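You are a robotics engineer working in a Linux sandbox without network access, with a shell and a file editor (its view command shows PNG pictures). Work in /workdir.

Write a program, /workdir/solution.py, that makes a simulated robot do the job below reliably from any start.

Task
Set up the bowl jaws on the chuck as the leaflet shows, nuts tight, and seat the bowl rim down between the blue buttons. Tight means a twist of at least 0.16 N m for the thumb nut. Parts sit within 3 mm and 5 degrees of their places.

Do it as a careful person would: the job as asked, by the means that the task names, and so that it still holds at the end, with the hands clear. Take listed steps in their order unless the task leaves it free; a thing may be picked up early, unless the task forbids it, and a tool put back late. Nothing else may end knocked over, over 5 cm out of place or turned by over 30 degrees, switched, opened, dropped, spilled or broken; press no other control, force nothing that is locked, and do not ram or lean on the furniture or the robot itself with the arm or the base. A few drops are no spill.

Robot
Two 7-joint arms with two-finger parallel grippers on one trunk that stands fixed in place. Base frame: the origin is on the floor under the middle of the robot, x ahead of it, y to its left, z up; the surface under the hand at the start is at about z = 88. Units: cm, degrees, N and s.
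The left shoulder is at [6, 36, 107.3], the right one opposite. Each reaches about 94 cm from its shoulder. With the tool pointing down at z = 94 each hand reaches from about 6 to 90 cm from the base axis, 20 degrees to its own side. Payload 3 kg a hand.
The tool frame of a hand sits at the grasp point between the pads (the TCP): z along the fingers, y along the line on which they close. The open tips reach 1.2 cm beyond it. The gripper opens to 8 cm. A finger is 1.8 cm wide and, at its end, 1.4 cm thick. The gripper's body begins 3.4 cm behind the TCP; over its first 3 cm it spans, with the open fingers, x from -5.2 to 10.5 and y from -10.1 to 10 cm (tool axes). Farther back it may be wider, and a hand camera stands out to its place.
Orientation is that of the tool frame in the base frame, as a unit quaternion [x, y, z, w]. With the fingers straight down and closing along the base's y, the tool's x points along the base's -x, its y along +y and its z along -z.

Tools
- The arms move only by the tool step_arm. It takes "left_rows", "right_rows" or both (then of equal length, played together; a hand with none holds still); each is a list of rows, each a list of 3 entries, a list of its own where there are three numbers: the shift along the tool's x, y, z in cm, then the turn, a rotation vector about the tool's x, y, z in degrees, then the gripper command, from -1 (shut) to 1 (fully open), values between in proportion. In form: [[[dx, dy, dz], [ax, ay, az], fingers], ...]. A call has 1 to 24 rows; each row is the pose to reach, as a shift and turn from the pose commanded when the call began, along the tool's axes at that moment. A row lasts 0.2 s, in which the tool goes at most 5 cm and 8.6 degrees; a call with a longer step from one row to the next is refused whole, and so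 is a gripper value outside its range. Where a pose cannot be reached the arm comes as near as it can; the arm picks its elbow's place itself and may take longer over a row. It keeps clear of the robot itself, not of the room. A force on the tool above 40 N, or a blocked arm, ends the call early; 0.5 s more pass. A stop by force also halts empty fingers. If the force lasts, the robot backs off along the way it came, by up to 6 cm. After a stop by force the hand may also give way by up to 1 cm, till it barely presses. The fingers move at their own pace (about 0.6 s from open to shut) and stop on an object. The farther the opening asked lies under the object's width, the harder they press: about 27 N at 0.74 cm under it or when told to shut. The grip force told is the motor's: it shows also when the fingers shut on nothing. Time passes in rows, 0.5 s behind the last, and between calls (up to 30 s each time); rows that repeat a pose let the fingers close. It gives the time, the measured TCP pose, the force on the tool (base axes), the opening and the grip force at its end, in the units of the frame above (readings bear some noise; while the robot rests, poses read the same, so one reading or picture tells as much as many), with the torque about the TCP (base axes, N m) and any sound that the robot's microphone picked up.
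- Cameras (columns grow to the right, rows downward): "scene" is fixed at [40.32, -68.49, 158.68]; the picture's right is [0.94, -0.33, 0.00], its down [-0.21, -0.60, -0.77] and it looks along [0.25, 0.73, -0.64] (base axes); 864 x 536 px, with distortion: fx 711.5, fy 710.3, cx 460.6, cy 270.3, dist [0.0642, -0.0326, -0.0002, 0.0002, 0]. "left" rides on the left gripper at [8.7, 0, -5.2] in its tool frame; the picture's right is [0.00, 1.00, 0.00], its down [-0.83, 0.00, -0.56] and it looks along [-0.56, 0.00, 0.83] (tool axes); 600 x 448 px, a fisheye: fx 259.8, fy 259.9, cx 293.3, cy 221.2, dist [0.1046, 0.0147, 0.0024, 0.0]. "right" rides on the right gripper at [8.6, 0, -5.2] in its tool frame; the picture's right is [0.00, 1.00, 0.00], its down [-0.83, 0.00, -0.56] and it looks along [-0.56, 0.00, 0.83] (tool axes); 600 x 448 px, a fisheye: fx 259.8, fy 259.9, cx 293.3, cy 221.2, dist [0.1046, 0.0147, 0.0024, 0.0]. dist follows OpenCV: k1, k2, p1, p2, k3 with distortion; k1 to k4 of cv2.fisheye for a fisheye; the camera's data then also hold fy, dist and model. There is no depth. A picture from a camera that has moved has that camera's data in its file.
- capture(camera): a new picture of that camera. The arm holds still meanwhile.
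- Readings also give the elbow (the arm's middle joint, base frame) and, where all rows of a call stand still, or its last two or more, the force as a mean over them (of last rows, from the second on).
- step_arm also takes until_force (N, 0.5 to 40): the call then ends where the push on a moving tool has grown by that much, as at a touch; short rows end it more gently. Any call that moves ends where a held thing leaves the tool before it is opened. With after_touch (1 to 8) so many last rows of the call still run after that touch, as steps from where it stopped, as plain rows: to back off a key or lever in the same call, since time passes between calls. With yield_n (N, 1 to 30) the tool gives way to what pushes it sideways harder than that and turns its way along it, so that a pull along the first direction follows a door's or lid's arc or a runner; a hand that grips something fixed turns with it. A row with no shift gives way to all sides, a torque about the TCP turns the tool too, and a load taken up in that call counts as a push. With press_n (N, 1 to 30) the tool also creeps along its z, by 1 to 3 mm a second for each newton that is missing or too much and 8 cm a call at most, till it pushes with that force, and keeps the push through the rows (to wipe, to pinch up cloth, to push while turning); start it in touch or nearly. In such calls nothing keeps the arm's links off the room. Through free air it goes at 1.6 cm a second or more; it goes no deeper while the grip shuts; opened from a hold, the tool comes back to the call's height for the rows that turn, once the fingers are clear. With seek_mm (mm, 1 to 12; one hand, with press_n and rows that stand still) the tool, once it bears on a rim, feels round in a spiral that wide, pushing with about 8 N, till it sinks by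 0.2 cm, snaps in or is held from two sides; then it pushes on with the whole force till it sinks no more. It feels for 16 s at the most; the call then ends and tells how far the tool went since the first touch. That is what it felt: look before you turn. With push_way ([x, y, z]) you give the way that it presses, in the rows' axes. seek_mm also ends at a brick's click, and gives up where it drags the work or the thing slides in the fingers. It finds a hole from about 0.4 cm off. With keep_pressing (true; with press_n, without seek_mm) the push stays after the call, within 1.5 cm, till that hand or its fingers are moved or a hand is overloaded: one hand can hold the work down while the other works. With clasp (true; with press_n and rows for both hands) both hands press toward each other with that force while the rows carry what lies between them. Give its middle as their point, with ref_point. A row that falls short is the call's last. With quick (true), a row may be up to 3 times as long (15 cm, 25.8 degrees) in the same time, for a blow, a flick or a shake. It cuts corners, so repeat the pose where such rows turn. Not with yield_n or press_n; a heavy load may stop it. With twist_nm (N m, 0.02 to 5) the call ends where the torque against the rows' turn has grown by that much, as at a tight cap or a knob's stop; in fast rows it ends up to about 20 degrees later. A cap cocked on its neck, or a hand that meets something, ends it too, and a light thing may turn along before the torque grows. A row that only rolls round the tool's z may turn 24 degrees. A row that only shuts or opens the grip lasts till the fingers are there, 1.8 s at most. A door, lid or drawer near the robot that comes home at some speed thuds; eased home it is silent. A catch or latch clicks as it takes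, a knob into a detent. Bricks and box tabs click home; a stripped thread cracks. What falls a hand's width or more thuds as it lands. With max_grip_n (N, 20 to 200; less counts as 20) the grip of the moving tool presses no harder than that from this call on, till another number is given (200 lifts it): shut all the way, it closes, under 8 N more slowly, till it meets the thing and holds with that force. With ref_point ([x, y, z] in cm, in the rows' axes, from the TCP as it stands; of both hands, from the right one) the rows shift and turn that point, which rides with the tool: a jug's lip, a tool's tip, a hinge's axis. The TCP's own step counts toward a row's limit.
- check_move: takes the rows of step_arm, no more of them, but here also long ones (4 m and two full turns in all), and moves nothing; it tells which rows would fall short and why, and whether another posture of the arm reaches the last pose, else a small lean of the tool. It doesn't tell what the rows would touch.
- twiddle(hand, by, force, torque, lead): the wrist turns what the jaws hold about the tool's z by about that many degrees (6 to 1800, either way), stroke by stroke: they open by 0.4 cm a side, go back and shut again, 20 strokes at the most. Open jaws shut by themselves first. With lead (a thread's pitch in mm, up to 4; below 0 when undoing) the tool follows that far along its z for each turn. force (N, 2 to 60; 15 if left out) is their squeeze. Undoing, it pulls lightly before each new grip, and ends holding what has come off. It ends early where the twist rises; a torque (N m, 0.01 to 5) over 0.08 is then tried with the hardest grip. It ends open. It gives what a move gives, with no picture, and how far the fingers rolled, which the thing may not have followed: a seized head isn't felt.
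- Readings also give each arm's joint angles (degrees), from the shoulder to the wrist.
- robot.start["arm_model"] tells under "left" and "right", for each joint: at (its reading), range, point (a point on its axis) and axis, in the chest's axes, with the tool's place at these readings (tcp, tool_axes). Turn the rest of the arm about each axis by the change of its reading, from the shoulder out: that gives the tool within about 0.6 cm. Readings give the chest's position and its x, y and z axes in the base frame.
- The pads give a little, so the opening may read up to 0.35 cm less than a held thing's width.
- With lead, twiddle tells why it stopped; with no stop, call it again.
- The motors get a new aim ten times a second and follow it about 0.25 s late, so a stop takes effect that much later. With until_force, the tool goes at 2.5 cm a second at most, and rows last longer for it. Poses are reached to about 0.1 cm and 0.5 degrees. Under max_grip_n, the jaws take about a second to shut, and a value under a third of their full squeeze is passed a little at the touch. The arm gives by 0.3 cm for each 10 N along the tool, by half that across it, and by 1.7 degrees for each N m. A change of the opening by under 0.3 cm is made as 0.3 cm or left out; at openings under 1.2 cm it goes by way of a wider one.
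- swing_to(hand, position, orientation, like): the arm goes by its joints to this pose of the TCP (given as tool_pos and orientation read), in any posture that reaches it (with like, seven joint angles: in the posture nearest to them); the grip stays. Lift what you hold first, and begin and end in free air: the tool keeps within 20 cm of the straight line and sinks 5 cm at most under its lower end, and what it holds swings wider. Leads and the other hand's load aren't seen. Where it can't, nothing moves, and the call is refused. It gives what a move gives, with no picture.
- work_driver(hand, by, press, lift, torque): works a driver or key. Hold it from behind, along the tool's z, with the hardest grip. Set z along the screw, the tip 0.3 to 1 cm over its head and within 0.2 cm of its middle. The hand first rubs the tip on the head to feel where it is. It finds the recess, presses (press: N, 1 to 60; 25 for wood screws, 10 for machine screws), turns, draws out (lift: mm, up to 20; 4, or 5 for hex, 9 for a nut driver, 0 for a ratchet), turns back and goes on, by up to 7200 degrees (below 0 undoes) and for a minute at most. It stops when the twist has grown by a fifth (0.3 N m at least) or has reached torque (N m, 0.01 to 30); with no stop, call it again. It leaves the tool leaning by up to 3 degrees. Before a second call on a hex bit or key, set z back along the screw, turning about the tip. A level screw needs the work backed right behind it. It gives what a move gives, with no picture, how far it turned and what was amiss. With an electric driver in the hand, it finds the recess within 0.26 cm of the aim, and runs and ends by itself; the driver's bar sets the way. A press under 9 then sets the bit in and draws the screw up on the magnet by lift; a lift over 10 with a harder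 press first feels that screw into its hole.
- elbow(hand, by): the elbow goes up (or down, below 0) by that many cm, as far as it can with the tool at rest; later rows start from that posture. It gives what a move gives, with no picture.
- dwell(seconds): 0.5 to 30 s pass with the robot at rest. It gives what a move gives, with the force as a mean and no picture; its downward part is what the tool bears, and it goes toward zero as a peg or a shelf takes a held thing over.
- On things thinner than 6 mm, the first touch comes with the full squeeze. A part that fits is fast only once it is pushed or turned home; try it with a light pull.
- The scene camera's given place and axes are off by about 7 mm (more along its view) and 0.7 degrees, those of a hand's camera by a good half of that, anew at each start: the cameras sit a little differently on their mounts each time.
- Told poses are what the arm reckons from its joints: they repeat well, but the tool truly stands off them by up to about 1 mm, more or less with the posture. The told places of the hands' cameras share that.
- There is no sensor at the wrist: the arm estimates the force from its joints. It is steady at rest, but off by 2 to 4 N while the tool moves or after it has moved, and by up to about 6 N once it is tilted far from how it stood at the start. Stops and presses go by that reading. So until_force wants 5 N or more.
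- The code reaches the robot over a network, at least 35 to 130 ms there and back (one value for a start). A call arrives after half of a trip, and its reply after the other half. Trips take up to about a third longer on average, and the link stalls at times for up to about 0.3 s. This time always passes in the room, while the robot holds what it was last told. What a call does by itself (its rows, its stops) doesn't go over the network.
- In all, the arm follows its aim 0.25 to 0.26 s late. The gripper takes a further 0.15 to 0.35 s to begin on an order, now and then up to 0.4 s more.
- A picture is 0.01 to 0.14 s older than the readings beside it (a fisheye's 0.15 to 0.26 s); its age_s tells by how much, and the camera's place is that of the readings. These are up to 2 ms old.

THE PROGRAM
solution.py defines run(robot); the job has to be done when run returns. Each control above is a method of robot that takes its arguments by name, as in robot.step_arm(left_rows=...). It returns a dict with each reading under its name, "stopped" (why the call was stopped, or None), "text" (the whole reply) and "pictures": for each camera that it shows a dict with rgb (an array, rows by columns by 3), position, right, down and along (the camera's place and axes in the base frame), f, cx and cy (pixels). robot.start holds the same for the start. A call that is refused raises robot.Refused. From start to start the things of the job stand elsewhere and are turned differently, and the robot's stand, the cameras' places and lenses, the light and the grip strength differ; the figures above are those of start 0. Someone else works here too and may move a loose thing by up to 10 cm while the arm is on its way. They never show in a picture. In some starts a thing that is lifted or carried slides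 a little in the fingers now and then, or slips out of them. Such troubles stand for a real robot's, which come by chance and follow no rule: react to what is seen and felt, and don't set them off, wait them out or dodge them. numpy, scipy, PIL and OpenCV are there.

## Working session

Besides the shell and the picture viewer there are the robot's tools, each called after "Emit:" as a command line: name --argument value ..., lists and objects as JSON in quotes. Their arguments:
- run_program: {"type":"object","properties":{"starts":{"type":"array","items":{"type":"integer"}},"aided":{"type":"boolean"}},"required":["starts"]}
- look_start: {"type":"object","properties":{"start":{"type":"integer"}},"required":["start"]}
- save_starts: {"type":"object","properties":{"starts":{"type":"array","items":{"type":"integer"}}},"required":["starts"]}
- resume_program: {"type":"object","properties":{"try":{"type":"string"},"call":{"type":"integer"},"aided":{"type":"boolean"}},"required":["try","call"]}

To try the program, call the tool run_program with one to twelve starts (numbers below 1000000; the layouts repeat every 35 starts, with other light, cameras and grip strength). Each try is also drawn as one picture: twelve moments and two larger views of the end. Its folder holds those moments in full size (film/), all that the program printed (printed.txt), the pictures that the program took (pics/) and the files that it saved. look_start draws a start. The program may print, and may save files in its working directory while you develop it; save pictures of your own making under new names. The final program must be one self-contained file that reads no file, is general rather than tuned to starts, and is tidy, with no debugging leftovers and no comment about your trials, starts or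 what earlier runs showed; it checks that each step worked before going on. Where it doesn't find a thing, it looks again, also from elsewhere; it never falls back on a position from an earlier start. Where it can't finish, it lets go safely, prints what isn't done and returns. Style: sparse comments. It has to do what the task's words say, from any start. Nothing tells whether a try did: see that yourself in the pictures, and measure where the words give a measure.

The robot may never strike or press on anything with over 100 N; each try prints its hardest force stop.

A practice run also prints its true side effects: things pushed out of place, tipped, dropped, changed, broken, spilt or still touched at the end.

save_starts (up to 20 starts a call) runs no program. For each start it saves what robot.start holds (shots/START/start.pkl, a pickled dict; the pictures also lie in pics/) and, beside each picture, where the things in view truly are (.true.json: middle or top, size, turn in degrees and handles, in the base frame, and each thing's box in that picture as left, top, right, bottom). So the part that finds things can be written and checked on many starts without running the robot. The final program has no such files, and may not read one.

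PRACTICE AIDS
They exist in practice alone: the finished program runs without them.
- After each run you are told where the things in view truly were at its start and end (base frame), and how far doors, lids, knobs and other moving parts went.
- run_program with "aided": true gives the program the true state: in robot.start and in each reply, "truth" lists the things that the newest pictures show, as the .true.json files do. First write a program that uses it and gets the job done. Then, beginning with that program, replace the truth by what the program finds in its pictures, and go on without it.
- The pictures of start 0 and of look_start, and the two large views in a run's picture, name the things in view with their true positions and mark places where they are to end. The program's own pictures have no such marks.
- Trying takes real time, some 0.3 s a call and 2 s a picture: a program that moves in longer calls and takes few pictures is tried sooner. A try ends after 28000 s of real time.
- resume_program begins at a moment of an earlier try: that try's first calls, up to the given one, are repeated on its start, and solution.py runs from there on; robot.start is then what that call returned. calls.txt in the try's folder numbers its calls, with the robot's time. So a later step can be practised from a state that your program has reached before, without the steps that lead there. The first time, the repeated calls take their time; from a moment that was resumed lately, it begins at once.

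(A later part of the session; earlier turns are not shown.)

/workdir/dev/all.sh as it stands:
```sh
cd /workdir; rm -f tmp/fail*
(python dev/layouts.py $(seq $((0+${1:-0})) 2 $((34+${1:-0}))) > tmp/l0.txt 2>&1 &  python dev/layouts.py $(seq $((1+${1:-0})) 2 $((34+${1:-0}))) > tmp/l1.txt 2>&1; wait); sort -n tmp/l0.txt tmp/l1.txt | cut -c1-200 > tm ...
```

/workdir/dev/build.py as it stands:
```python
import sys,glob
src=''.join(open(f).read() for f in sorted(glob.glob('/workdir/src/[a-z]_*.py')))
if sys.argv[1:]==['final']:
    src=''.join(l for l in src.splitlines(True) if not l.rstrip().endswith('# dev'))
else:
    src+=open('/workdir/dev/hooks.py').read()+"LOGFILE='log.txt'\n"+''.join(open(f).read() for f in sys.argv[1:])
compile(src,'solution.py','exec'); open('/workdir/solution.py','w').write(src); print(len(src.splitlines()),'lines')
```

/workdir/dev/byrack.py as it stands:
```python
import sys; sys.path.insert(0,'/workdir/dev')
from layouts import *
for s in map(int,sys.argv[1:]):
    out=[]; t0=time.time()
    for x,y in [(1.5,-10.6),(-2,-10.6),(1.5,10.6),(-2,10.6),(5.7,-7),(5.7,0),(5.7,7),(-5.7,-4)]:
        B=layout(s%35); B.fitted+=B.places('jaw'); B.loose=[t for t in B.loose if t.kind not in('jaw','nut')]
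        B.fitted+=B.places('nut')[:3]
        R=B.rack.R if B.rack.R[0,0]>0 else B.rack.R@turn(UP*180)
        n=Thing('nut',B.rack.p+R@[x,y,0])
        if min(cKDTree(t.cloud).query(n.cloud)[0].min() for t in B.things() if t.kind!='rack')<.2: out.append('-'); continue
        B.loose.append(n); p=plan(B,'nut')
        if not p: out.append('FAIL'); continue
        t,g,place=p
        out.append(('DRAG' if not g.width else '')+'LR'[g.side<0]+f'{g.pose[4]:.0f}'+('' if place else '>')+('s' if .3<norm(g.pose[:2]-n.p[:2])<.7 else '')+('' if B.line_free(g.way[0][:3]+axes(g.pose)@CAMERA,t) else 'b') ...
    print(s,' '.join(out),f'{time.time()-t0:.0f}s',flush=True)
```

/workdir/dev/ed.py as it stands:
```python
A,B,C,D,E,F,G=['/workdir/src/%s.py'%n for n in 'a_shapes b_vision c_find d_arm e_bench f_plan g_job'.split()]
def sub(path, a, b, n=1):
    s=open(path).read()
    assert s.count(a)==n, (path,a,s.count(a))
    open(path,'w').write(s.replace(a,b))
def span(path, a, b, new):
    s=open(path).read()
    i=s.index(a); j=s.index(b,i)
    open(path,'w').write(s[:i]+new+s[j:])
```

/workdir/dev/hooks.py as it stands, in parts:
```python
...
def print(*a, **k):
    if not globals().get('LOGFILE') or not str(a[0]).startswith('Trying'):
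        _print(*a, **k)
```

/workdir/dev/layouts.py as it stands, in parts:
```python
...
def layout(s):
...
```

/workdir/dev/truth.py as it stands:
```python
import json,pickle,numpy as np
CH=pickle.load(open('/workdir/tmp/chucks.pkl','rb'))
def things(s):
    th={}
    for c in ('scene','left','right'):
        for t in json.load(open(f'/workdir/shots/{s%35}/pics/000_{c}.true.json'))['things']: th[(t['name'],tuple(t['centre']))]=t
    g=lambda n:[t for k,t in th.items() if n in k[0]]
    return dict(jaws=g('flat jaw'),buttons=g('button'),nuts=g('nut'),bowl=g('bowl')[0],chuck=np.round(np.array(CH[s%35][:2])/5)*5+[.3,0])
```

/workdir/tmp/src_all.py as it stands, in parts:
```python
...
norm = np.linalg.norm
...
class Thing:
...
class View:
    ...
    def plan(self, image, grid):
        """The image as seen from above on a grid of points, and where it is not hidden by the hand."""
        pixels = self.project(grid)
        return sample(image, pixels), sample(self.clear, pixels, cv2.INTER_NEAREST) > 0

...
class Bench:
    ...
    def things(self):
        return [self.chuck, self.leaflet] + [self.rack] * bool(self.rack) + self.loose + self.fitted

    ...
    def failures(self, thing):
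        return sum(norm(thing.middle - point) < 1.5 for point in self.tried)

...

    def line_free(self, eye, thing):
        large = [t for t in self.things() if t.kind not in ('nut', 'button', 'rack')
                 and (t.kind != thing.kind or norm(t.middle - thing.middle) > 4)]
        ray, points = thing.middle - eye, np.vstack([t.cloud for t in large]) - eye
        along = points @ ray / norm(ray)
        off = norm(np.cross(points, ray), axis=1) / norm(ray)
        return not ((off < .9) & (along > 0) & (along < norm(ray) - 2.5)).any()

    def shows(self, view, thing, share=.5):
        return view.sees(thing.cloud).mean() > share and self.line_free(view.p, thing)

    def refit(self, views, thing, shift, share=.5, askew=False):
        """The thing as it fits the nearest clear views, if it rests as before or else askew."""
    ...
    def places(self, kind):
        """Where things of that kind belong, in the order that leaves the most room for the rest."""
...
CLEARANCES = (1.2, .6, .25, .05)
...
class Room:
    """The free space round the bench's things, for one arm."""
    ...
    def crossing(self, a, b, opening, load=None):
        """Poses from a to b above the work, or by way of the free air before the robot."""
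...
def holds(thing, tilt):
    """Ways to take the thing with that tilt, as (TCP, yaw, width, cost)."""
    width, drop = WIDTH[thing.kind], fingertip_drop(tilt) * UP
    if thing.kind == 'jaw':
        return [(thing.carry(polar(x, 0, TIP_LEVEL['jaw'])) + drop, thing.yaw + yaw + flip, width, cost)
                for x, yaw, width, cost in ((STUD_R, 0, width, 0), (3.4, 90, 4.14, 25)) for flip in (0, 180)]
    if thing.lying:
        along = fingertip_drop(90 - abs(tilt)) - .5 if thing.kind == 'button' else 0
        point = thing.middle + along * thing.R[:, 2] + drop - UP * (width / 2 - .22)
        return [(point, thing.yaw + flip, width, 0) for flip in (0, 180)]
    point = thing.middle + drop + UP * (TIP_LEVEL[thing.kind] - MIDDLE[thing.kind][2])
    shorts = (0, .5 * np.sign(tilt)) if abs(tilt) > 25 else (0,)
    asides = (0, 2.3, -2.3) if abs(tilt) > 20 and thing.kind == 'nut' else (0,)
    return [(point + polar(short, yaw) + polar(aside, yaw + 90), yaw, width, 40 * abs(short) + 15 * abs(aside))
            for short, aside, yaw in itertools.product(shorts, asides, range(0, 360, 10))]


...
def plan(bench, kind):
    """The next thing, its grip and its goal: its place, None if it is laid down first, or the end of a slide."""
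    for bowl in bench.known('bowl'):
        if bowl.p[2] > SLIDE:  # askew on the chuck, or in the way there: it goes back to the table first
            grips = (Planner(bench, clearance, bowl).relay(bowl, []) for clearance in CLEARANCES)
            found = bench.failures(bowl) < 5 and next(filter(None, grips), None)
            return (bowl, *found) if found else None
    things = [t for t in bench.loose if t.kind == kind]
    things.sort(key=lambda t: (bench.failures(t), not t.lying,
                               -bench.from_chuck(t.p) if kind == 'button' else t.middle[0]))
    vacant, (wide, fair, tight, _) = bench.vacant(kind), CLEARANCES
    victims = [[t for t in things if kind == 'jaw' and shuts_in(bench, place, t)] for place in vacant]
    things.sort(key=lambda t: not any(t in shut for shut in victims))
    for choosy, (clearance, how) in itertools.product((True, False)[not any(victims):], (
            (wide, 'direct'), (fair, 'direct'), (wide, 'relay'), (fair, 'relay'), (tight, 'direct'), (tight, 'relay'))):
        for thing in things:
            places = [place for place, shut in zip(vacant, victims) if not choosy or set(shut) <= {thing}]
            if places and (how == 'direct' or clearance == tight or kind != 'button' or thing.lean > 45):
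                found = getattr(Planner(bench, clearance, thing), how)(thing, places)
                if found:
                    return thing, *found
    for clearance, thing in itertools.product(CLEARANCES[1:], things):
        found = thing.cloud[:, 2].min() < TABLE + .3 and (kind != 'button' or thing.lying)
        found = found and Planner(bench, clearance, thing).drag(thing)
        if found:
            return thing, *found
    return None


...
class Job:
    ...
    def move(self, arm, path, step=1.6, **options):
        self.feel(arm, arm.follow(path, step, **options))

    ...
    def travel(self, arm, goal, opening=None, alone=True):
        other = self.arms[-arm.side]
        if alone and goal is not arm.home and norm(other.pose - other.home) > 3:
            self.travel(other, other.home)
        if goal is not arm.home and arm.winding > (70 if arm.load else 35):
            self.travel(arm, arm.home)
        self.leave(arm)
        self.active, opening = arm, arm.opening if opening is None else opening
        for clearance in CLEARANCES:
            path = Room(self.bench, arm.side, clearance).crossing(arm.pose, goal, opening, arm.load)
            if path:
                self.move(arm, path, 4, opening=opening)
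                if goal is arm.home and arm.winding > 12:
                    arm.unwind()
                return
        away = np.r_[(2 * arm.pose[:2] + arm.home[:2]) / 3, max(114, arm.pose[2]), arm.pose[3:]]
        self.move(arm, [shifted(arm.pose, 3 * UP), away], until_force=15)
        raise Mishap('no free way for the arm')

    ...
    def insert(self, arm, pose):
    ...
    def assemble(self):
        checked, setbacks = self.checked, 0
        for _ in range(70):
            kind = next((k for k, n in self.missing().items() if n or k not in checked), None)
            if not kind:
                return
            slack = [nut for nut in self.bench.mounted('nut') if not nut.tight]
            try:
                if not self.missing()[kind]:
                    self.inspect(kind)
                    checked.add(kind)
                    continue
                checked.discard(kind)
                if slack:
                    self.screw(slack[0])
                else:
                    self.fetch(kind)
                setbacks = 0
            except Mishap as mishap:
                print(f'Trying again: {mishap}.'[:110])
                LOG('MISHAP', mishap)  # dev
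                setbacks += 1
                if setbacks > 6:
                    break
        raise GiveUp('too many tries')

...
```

```bash
cd /workdir && python - <<'EOF'
import sys; sys.path.insert(0,'dev')
from ed import *
span(E, "    def line_free(self, eye, thing):", "    def shows(", """    def line_free(self, eye, thing):
        ray = thing.middle - eye
        for other in self.things():
            if other.kind != thing.kind or norm(other.middle - thing.middle) > 4:
                berth, short = (.45, 1.1) if other.kind in ('nut', 'button', 'rack') else (.9, 2.5)
                points = other.cloud - eye
                along, off = points @ ray / norm(ray), norm(np.cross(points, ray), axis=1) / norm(ray)
                if ((off < berth) & (along > 0) & (along < norm(ray) - short)).any():
                    return False
        return True

""")
sub(F, "if abs(tilt) > 25 else (0,)\n    asides", "if abs(tilt) > (0 if thing.kind == 'nut' else 25) else (0,)\n    asides")
sub(F, "(bench.failures(t), not t.lying,", "(bench.failures(t) // 2, not t.lying,")
sub(G, "range(70)", "range(90)")
sub(G, "setbacks > 6", "setbacks > 9")
EOF
(timeout 550 python dev/byrack.py 17 10 > tmp/b0.txt 2>&1 & timeout 550 python dev/byrack.py 15 11 23 > tmp/b1.txt 2>&1; wait); cat tmp/b0.txt tmp/b1.txt
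```

```text
17 R-15>s R0 L34>b R40> R-8>b FAIL L34>b R-8>s 94s
10 R-8>s R-8>s FAIL FAIL L-22>b FAIL FAIL L-8>s 337s
15 R-28> R-22>s FAIL FAIL - FAIL FAIL L0 270s
11 R0 R0 R-22>b R40> R0b R-8>b L-22>b R0 22s
```

```bash
cd /workdir && cp tmp/l.txt tmp/l_before.txt && timeout 575 sh dev/all.sh 70; sed -i 's/ [0-9]*s$//' tmp/l.txt; diff tmp/l_before.txt tmp/l.txt | cut -c1-150 | grep '^[<>]'; wc -l tmp/l.txt; grep -n 'def fit' -A22 src/b_vision.py | head -40
```

```text
35 tmp/l.txt
119:def fit(views, thing, spread, frame=np.eye(3), rounds=10, tries=240):
120-    """Moves a copy of the thing onto the pictures' edges. spread: doubt in its shift and turn."""
121-    spread = np.array(spread, float)
122-    x, sigma = np.zeros(6), spread.copy()
123-    for k in range(rounds + 1):
124-        now = thing.nudged(frame @ x[:3], frame @ x[3:])
125-        steps = sigma * rng.standard_normal((tries if k < rounds else 1, 6))
126-        steps[0] = 0
127-        total, count = np.zeros(len(steps)), 0
128-        for view in views:
129-            points, normals, outline = visible_edges(view, now)
130-            if len(points) < 15:
131-                continue
132-            pixels, arm = view.project(points), np.radians(points - now.middle)
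133-            moves = np.array([np.broadcast_to(a, arm.shape) for a in frame.T] + [np.cross(a, arm) for a in frame.T])
134-            slope = (view.project(points + .01 * moves) - pixels) / .01
135-            gap = np.clip(.6 * np.sqrt(((slope * sigma[:, None, None]) ** 2).sum(0).mean()), 1.2, 4)
136-            gap = gap if k < rounds else 1.5
137-            total += view.contrast(thing.kind, pixels + np.tensordot(steps, slope, 1), normals * gap, outline).sum(1)
138-            count += len(points)
139-        total /= max(count, 1)
140-        if k == rounds or not count:
141-            now.score = total[0]
```

```bash
cd /workdir && cat > tmp/hfault.py <<'EOF'

_survey = Job.survey
def survey(self):
    _survey(self)
    for t in self.bench.loose + [self.bench.rack]:
        if t.kind in ('button', 'rack'):
            t.p = t.p + [.6, -.9, 0]
Job.survey = survey
EOF
python dev/build.py tmp/hfault.py
```

```text
1555 lines
```

Emit:
run_program --starts '[192,44]'

```text
start 192: the program ran to its end; ended at 1683 s after 800 calls; force stops 0; side effects: none; picture: runs/045_start192/film.png
truly, at the start (base frame, cm): flat jaw middle [63.3, 38.7, 89.0], turned -92.0 degrees; flat jaw middle [64.2, 23.9, 89.0], turned -91.0 degrees; flat jaw middle [88.0, 40.6, 89.0], turned -99.0 degrees; flat jaw middle [90.4, 24.9, 89.0], turned -91.0 degrees; jaw button middle [55.4, -7.3, 90.0], turned -172.0 degrees; jaw button middle [56.1, -12.1, 90.0], turned -172.0 degrees; jaw button middle [56.7, -16.9, 90.0], turned -172.0 degrees; jaw button middle [57.4, -21.6, 90.0], turned -172.0 degrees; jaw button middle [60.2, -6.7, 90.0], turned -172.0 degrees; jaw button middle [60.8, -11.4, 90.0], turned -172.0 degrees; jaw button middle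 [61.5, -16.2, 90.0], turned -172.0 degrees; jaw button middle [62.1, -20.9, 90.0], turned -172.0 degrees; upturned cherry bowl middle [74.9, -16.5, 91.6], turned 177.0 degrees; thumb nut middle [63.1, -33.5, 88.6], turned -162.0 degrees; thumb nut middle [61.4, -28.4, 88.6], turned 8.0 degrees; thumb nut middle [74.7, -32.7, 88.6], turned 165.0 degrees
truly, at the end (base frame, cm): flat jaw middle [76.9, 5.0, 97.9], turned 0.0 degrees; flat jaw middle [70.6, 11.3, 97.9], turned 90.0 degrees; flat jaw middle [70.6, -1.3, 97.9], turned -89.0 degrees; flat jaw middle [64.3, 5.0, 97.9], turned -180.0 degrees; jaw button middle [73.9, -2.9, 98.2], turned -150.0 degrees; jaw button middle [62.6, 8.2, 98.2], turned -159.0 degrees; jaw button middle [67.3, 13.0, 98.2], turned -98.0 degrees; jaw button middle [67.3, -3.0, 98.2], turned -134.0 degrees; jaw button middle [62.6, 1.7, 98.2], turned -164.0 degrees; jaw button middle [78.5, 1.8, 98.2], turned 168.0 degrees; jaw button middle [78.6, 8.4, 98.2], turned -153.0 degrees; upturned cherry bowl middle [70.6, 5.1, 101.3], turned -175.0 degrees
Jaws, nuts, buttons and bowl are in place.

start 44: the program ran to its end; ended at 1546 s after 713 calls; force stops 0; side effects: none; picture: runs/045_start44/film.png
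truly, at the start (base frame, cm): flat jaw middle [63.9, 39.3, 89.0], turned -87.0 degrees; flat jaw middle [62.5, 19.4, 89.0], turned -96.0 degrees; flat jaw middle [86.3, 40.2, 89.0], turned -101.0 degrees; flat jaw middle [83.8, 23.1, 89.0], turned -84.0 degrees; jaw button middle [58.7, -7.6, 90.0], turned 166.0 degrees; jaw button middle [57.6, -12.2, 90.0], turned 166.0 degrees; jaw button middle [56.5, -16.9, 90.0], turned 166.0 degrees; jaw button middle [53.9, -25.0, 88.9], turned 168.0 degrees; jaw button middle [63.4, -8.7, 90.0], turned 166.0 degrees; jaw button middle [62.3, -13.4, 90.0], turned 166.0 degrees; jaw button middle [61.1, -18.0, 90.0], turned 166.0 degrees; jaw button middle [60.0, -22.7, 90.0], turned 166.0 degrees; upturned cherry bowl middle [75.7, -18.5, 91.6], turned 176.0 degrees; thumb nut middle [68.1, -31.6, 88.6], turned -46.0 degrees; thumb nut middle [70.2, -36.3, 88.6], turned 175.0 degrees; thumb nut middle [77.1, -36.4, 88.6], turned -164.0 degrees
truly, at the end (base frame, cm): flat jaw middle [70.6, 11.3, 97.9], turned 90.0 degrees; flat jaw middle [76.9, 5.0, 97.9], turned 0.0 degrees; flat jaw middle [64.3, 5.1, 97.9], turned 179.0 degrees; flat jaw middle [70.6, -1.3, 97.9], turned -90.0 degrees; jaw button middle [62.6, 1.8, 98.2], turned 165.0 degrees; jaw button middle [62.6, 8.4, 98.2], turned -133.0 degrees; jaw button middle [67.3, 13.0, 98.2], turned -130.0 degrees; jaw button middle [67.3, -3.0, 98.2], turned -136.0 degrees; jaw button middle [73.9, -2.9, 98.2], turned 167.0 degrees; jaw button middle [78.5, 1.8, 98.2], turned -165.0 degrees; upturned cherry bowl middle [70.5, 5.0, 101.3], turned -76.0 degrees
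Jaws, nuts, buttons and bowl are in place.
```

```bash
cd /workdir && python dev/sum.py 045; python dev/build.py final && awk 'length>120' solution.py | wc -l; grep -nE 'LOG|DUMP|SHOW|KEEP|NOTES|open\(' solution.py; cp solution.py tmp/final_046.py; rm -rf tmp/src_046; cp -r src tmp/src_046
```

```text
045_start192 [a jaw slipped] ja> ja> n11 n11 n10 nu> nu:hand(0.03,0.09,-6.2;0.71,0.83) n11 [a button moved] [a button moved] [a button moved] [a button moved] [a button moved] [a button moved] [a button moved] [a button moved]
045_start44 n8 n8 n8 nu> [no free way for the arm] nu> [no free way for the arm] nu> n10 buL90 [a button moved] [a button moved] buL90 [a button moved] [a button moved] [a button moved] [a button moved] [a button moved] [a button moved]
1498 lines
0
```

```bash
cd /workdir && n=$(grep -n 'no free way' runs/045_start44/log.txt | head -1 | cut -d: -f1); sed -n "$((n-26)),$((n+3))p" runs/045_start44/log.txt | sed 's/ err .*J/ J/' | cut -c1-150; grep -n 'FETCH nut' runs/045_start44/log.txt | cut -c1-150
```

```text
   free 0.01
    r 708.5 13 [  70.5     0.69  100.78   29.64    0.   -190.  ] {} J [   8   44   34   70  -24   73 -179] w 3.79 
    r 709.9 4 [  70.5     0.69  100.48   29.64    0.   -190.  ] {} J [   8   44   34   70  -24   73 -179] w 3.79 
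    r 711.1 1 [  70.5     0.69  100.48   29.64    0.   -190.  ] {} J [   8   44   34   70  -24   73 -179] w 2.09 
    r 712.6 15 [ 70.5    0.69 100.4   29.64   0.   100.  ] {'twist_nm': 0.45} J [  10   43   29   69  -20   72 -151] w 1.97 stopped in row 3 (right ha
  stroke 7 30 0.31 1.97 True
    r 713.7 2 [  70.5     0.74  100.41   29.64    0.   -160.35] {} J [  10   43   29   69  -20   72 -151] w 1.97 
    r 714.7 1 [  70.5     0.74  100.41   29.64    0.   -160.35] {} J [  10   43   29   69  -20   72 -151] w 3.77 
   free 0.06
    r 716.1 4 [  70.5     0.69  100.78   29.64    0.   -190.  ] {} J [   8   44   34   69  -24   73 -180] w 3.77 
    r 717.6 4 [  70.5     0.69  100.48   29.64    0.   -190.  ] {} J [   8   44   34   70  -24   73 -179] w 3.77 
    r 718.8 1 [  70.5     0.69  100.48   29.64    0.   -190.  ] {} J [   8   44   34   70  -24   73 -179] w 2.09 
    r 720.2 15 [ 70.5    0.69 100.4   29.64   0.   100.  ] {'twist_nm': 0.45} J [  10   43   29   70  -21   72 -152] w 1.97 stopped in row 3 (right ha
  stroke 8 28 0.36 1.97 True
    r 721.2 2 [  70.48    0.74  100.44   29.64    0.   -161.61] {} J [  10   43   30   70  -21   72 -152] w 1.97 
    r 722.4 1 [  70.48    0.74  100.44   29.64    0.   -161.61] {} J [  10   43   29   70  -21   72 -152] w 3.77 
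   free 0.12
    r 724.5 7 [  70.49    0.75  102.87   29.64    0.   -161.61] {} J [  10   42   30   67  -20   75 -152] w 3.77 
    view 39 right
  sits nut p=[70.49  0.69 98.79] yaw=0.0 lean=0.0 s=0.61 [-0.01 -0.   -0.11]
    r 727.0 9 [  70.5     0.69  103.82   29.64    0.   -190.  ] {} J [   8   43   34   66  -23   77 -180] w 3.77 
    r 731.0 14 [ 79.88 -31.85 100.6  170.17   0.     0.  ] {} J [ -12   40   22   71  -15   71 -160] w 7.97 
    view 40 right
  found nut p=[ 93.32 -31.1   88.  ] yaw=0.0 lean=0.0 s=0.88
FETCH nut p=[ 93.32 -31.1   88.  ] yaw=0.0 lean=0.0 s=0.88 -1 [  93.3  -31.1   89.7 -130.    40.     0. ] to None
    r 742.8 18 [ 65.92 -36.57 114.   170.17   0.     0.  ] {'until_force': 15} J [ -24    7   25  100   -3   74 -168] w 7.97 
MISHAP no free way for the arm
    r 745.4 10 [ 79.88 -31.85 100.6  170.17   0.     0.  ] {} J [ -12   41   22   71  -15   71 -160] w 7.97 
    view 41 right
  found nut p=[ 93.32 -31.1   88.  ] yaw=0.0 lean=0.0 s=0.88
155:FETCH nut p=[ 67.98 -31.55  88.  ] yaw=0.0 lean=0.0 s=0.86 -1 [ 68.  -31.5  89.4  20.    0.    0. ] to [74.79  5.   99.5 ]
261:FETCH nut p=[ 70.09 -36.22  88.  ] yaw=0.0 lean=0.0 s=0.87 -1 [ 70.1 -36.2  89.4  20.    0.    0. ] to [70.48  9.29 99.5 ]
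367:FETCH nut p=[ 77.06 -36.38  88.  ] yaw=0.0 lean=0.0 s=0.91 -1 [ 77.1 -36.4  89.4  30.    0.    0. ] to [70.5   0.69 99.5 ]
473:FETCH nut p=[ 93.32 -31.1   88.  ] yaw=0.0 lean=0.0 s=0.88 -1 [  93.3  -31.1   89.7 -130.    40.     0. ] to None
479:FETCH nut p=[ 93.32 -31.1   88.  ] yaw=0.0 lean=0.0 s=0.88 -1 [  93.3  -31.1   89.7 -130.    40.     0. ] to None
485:FETCH nut p=[ 93.32 -31.1   88.  ] yaw=0.0 lean=0.0 s=0.88 -1 [ 92.9 -31.4  89.7  40.  -32.    0. ] to None
503:FETCH nut p=[61.83  4.99 97.7 ] yaw=-48.7 lean=0.0 s=0.00 1 [ 61.8   5.   99.1 -50.    0.    0. ] to [66.19  4.98 99.5 ]
```

```bash
cd /workdir && python - <<'EOF'
import sys; sys.path.insert(0,'dev')
from ed import *
sub(G, """                return
        away = np.r_""", """                return
        if goal is not arm.home and norm(arm.pose - arm.home) > 3:
            self.travel(arm, arm.home)
            self.travel(arm, goal, opening, alone)
            return
        away = np.r_""")
EOF
grep -n 'def resync' -A6 src/d_arm.py; grep -n 'unwind' runs/045_start44/log.txt | head -3 | cut -c1-120; python dev/build.py
```

```text
65:    def resync(self, push=0):
66-        """Takes the measured pose as the present one; under a push the arm's aim lies lower."""
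67-        p, R = self.tool
68-        self.commanded = p - .05 * push * UP, R
69-        self.pose = np.r_[p, self.pose[3:5], self.pose[5] + spin_of(axes(self.pose).T @ R)[2]]
70-
71-    def play(self, poses, opening=None, **options):
19:  unwind right 34.5 [-14.7, -40.7, -1.8, 136.9, -1.5, 83.7, -15.9] 
150:  unwind left 223.2 [-14.9, -40.8, -1.8, 136.9, -1.0, 83.7, -16.3] 
507:  unwind right 805.0 [-14.9, -40.5, -1.8, 136.7, -1.2, 83.9, -16.0] 
1551 lines
```

```bash
cd /workdir && python - <<'EOF'
import sys; sys.path.insert(0,'dev')
from ed import *
sub(G, """        if goal is not arm.home and norm(arm.pose - arm.home) > 3:
            self.travel(arm, arm.home)
            self.travel(arm, goal, opening, alone)
            return
""", "")
sub(G, """        for clearance in CLEARANCES:
            path = Room(self.bench, arm.side, clearance).crossing(arm.pose, goal, opening, arm.load)
            if path:
                self.move(arm, path, 4, opening=opening)
""", """        for stops, clearance in itertools.product(([goal], [arm.home, goal]), CLEARANCES):
            room = Room(self.bench, arm.side, clearance)
            legs = [room.crossing(a, b, opening, arm.load) for a, b in zip([arm.pose] + stops, stops)]
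            if all(legs):
                self.move(arm, sum(legs, []), 4, opening=opening)
""")
EOF
python dev/build.py; cat > tmp/t.py <<'EOF'
import sys; sys.path.insert(0,'/workdir/dev')
from layouts import *
B=layout(9); B.fitted+=B.places('jaw'); B.loose=[t for t in B.loose if t.kind not in('jaw','nut')]; B.fitted+=B.places('nut')[:3]
n=Thing('nut',(93.32,-31.1,88)); B.loose.append(n); t,g,p=plan(B,'nut'); print(g.pose,g.way[2])
a=np.array([79.88,-31.85,100.6,170.17,0,0]); h=np.array([38.,-46,120,0,0,0])
for c in CLEARANCES:
    r=Room(B,-1,c); print(c,bool(r.crossing(a,g.way[2],3.3)),bool(r.crossing(a,h,3.3)),bool(r.crossing(h,g.way[2],3.3)))
EOF
python tmp/t.py
```

```text
1548 lines
[  92.9986062   -31.48302222   89.71776218 -130.           40.            0.        ] [  90.93272664  -33.9450416   104.11776218 -130.           40.            0.        ]
1.2 False True True
0.6 False True True
0.25 False True True
0.05 False True True
```

```bash
cd /workdir && python dev/build.py final && awk 'length>120' solution.py | wc -l; grep -nE 'LOG|DUMP|SHOW|KEEP|NOTES|open\(' solution.py; cp solution.py tmp/final_046.py; rm -rf tmp/src_046; cp -r src tmp/src_046
```

```text
1499 lines
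0
```

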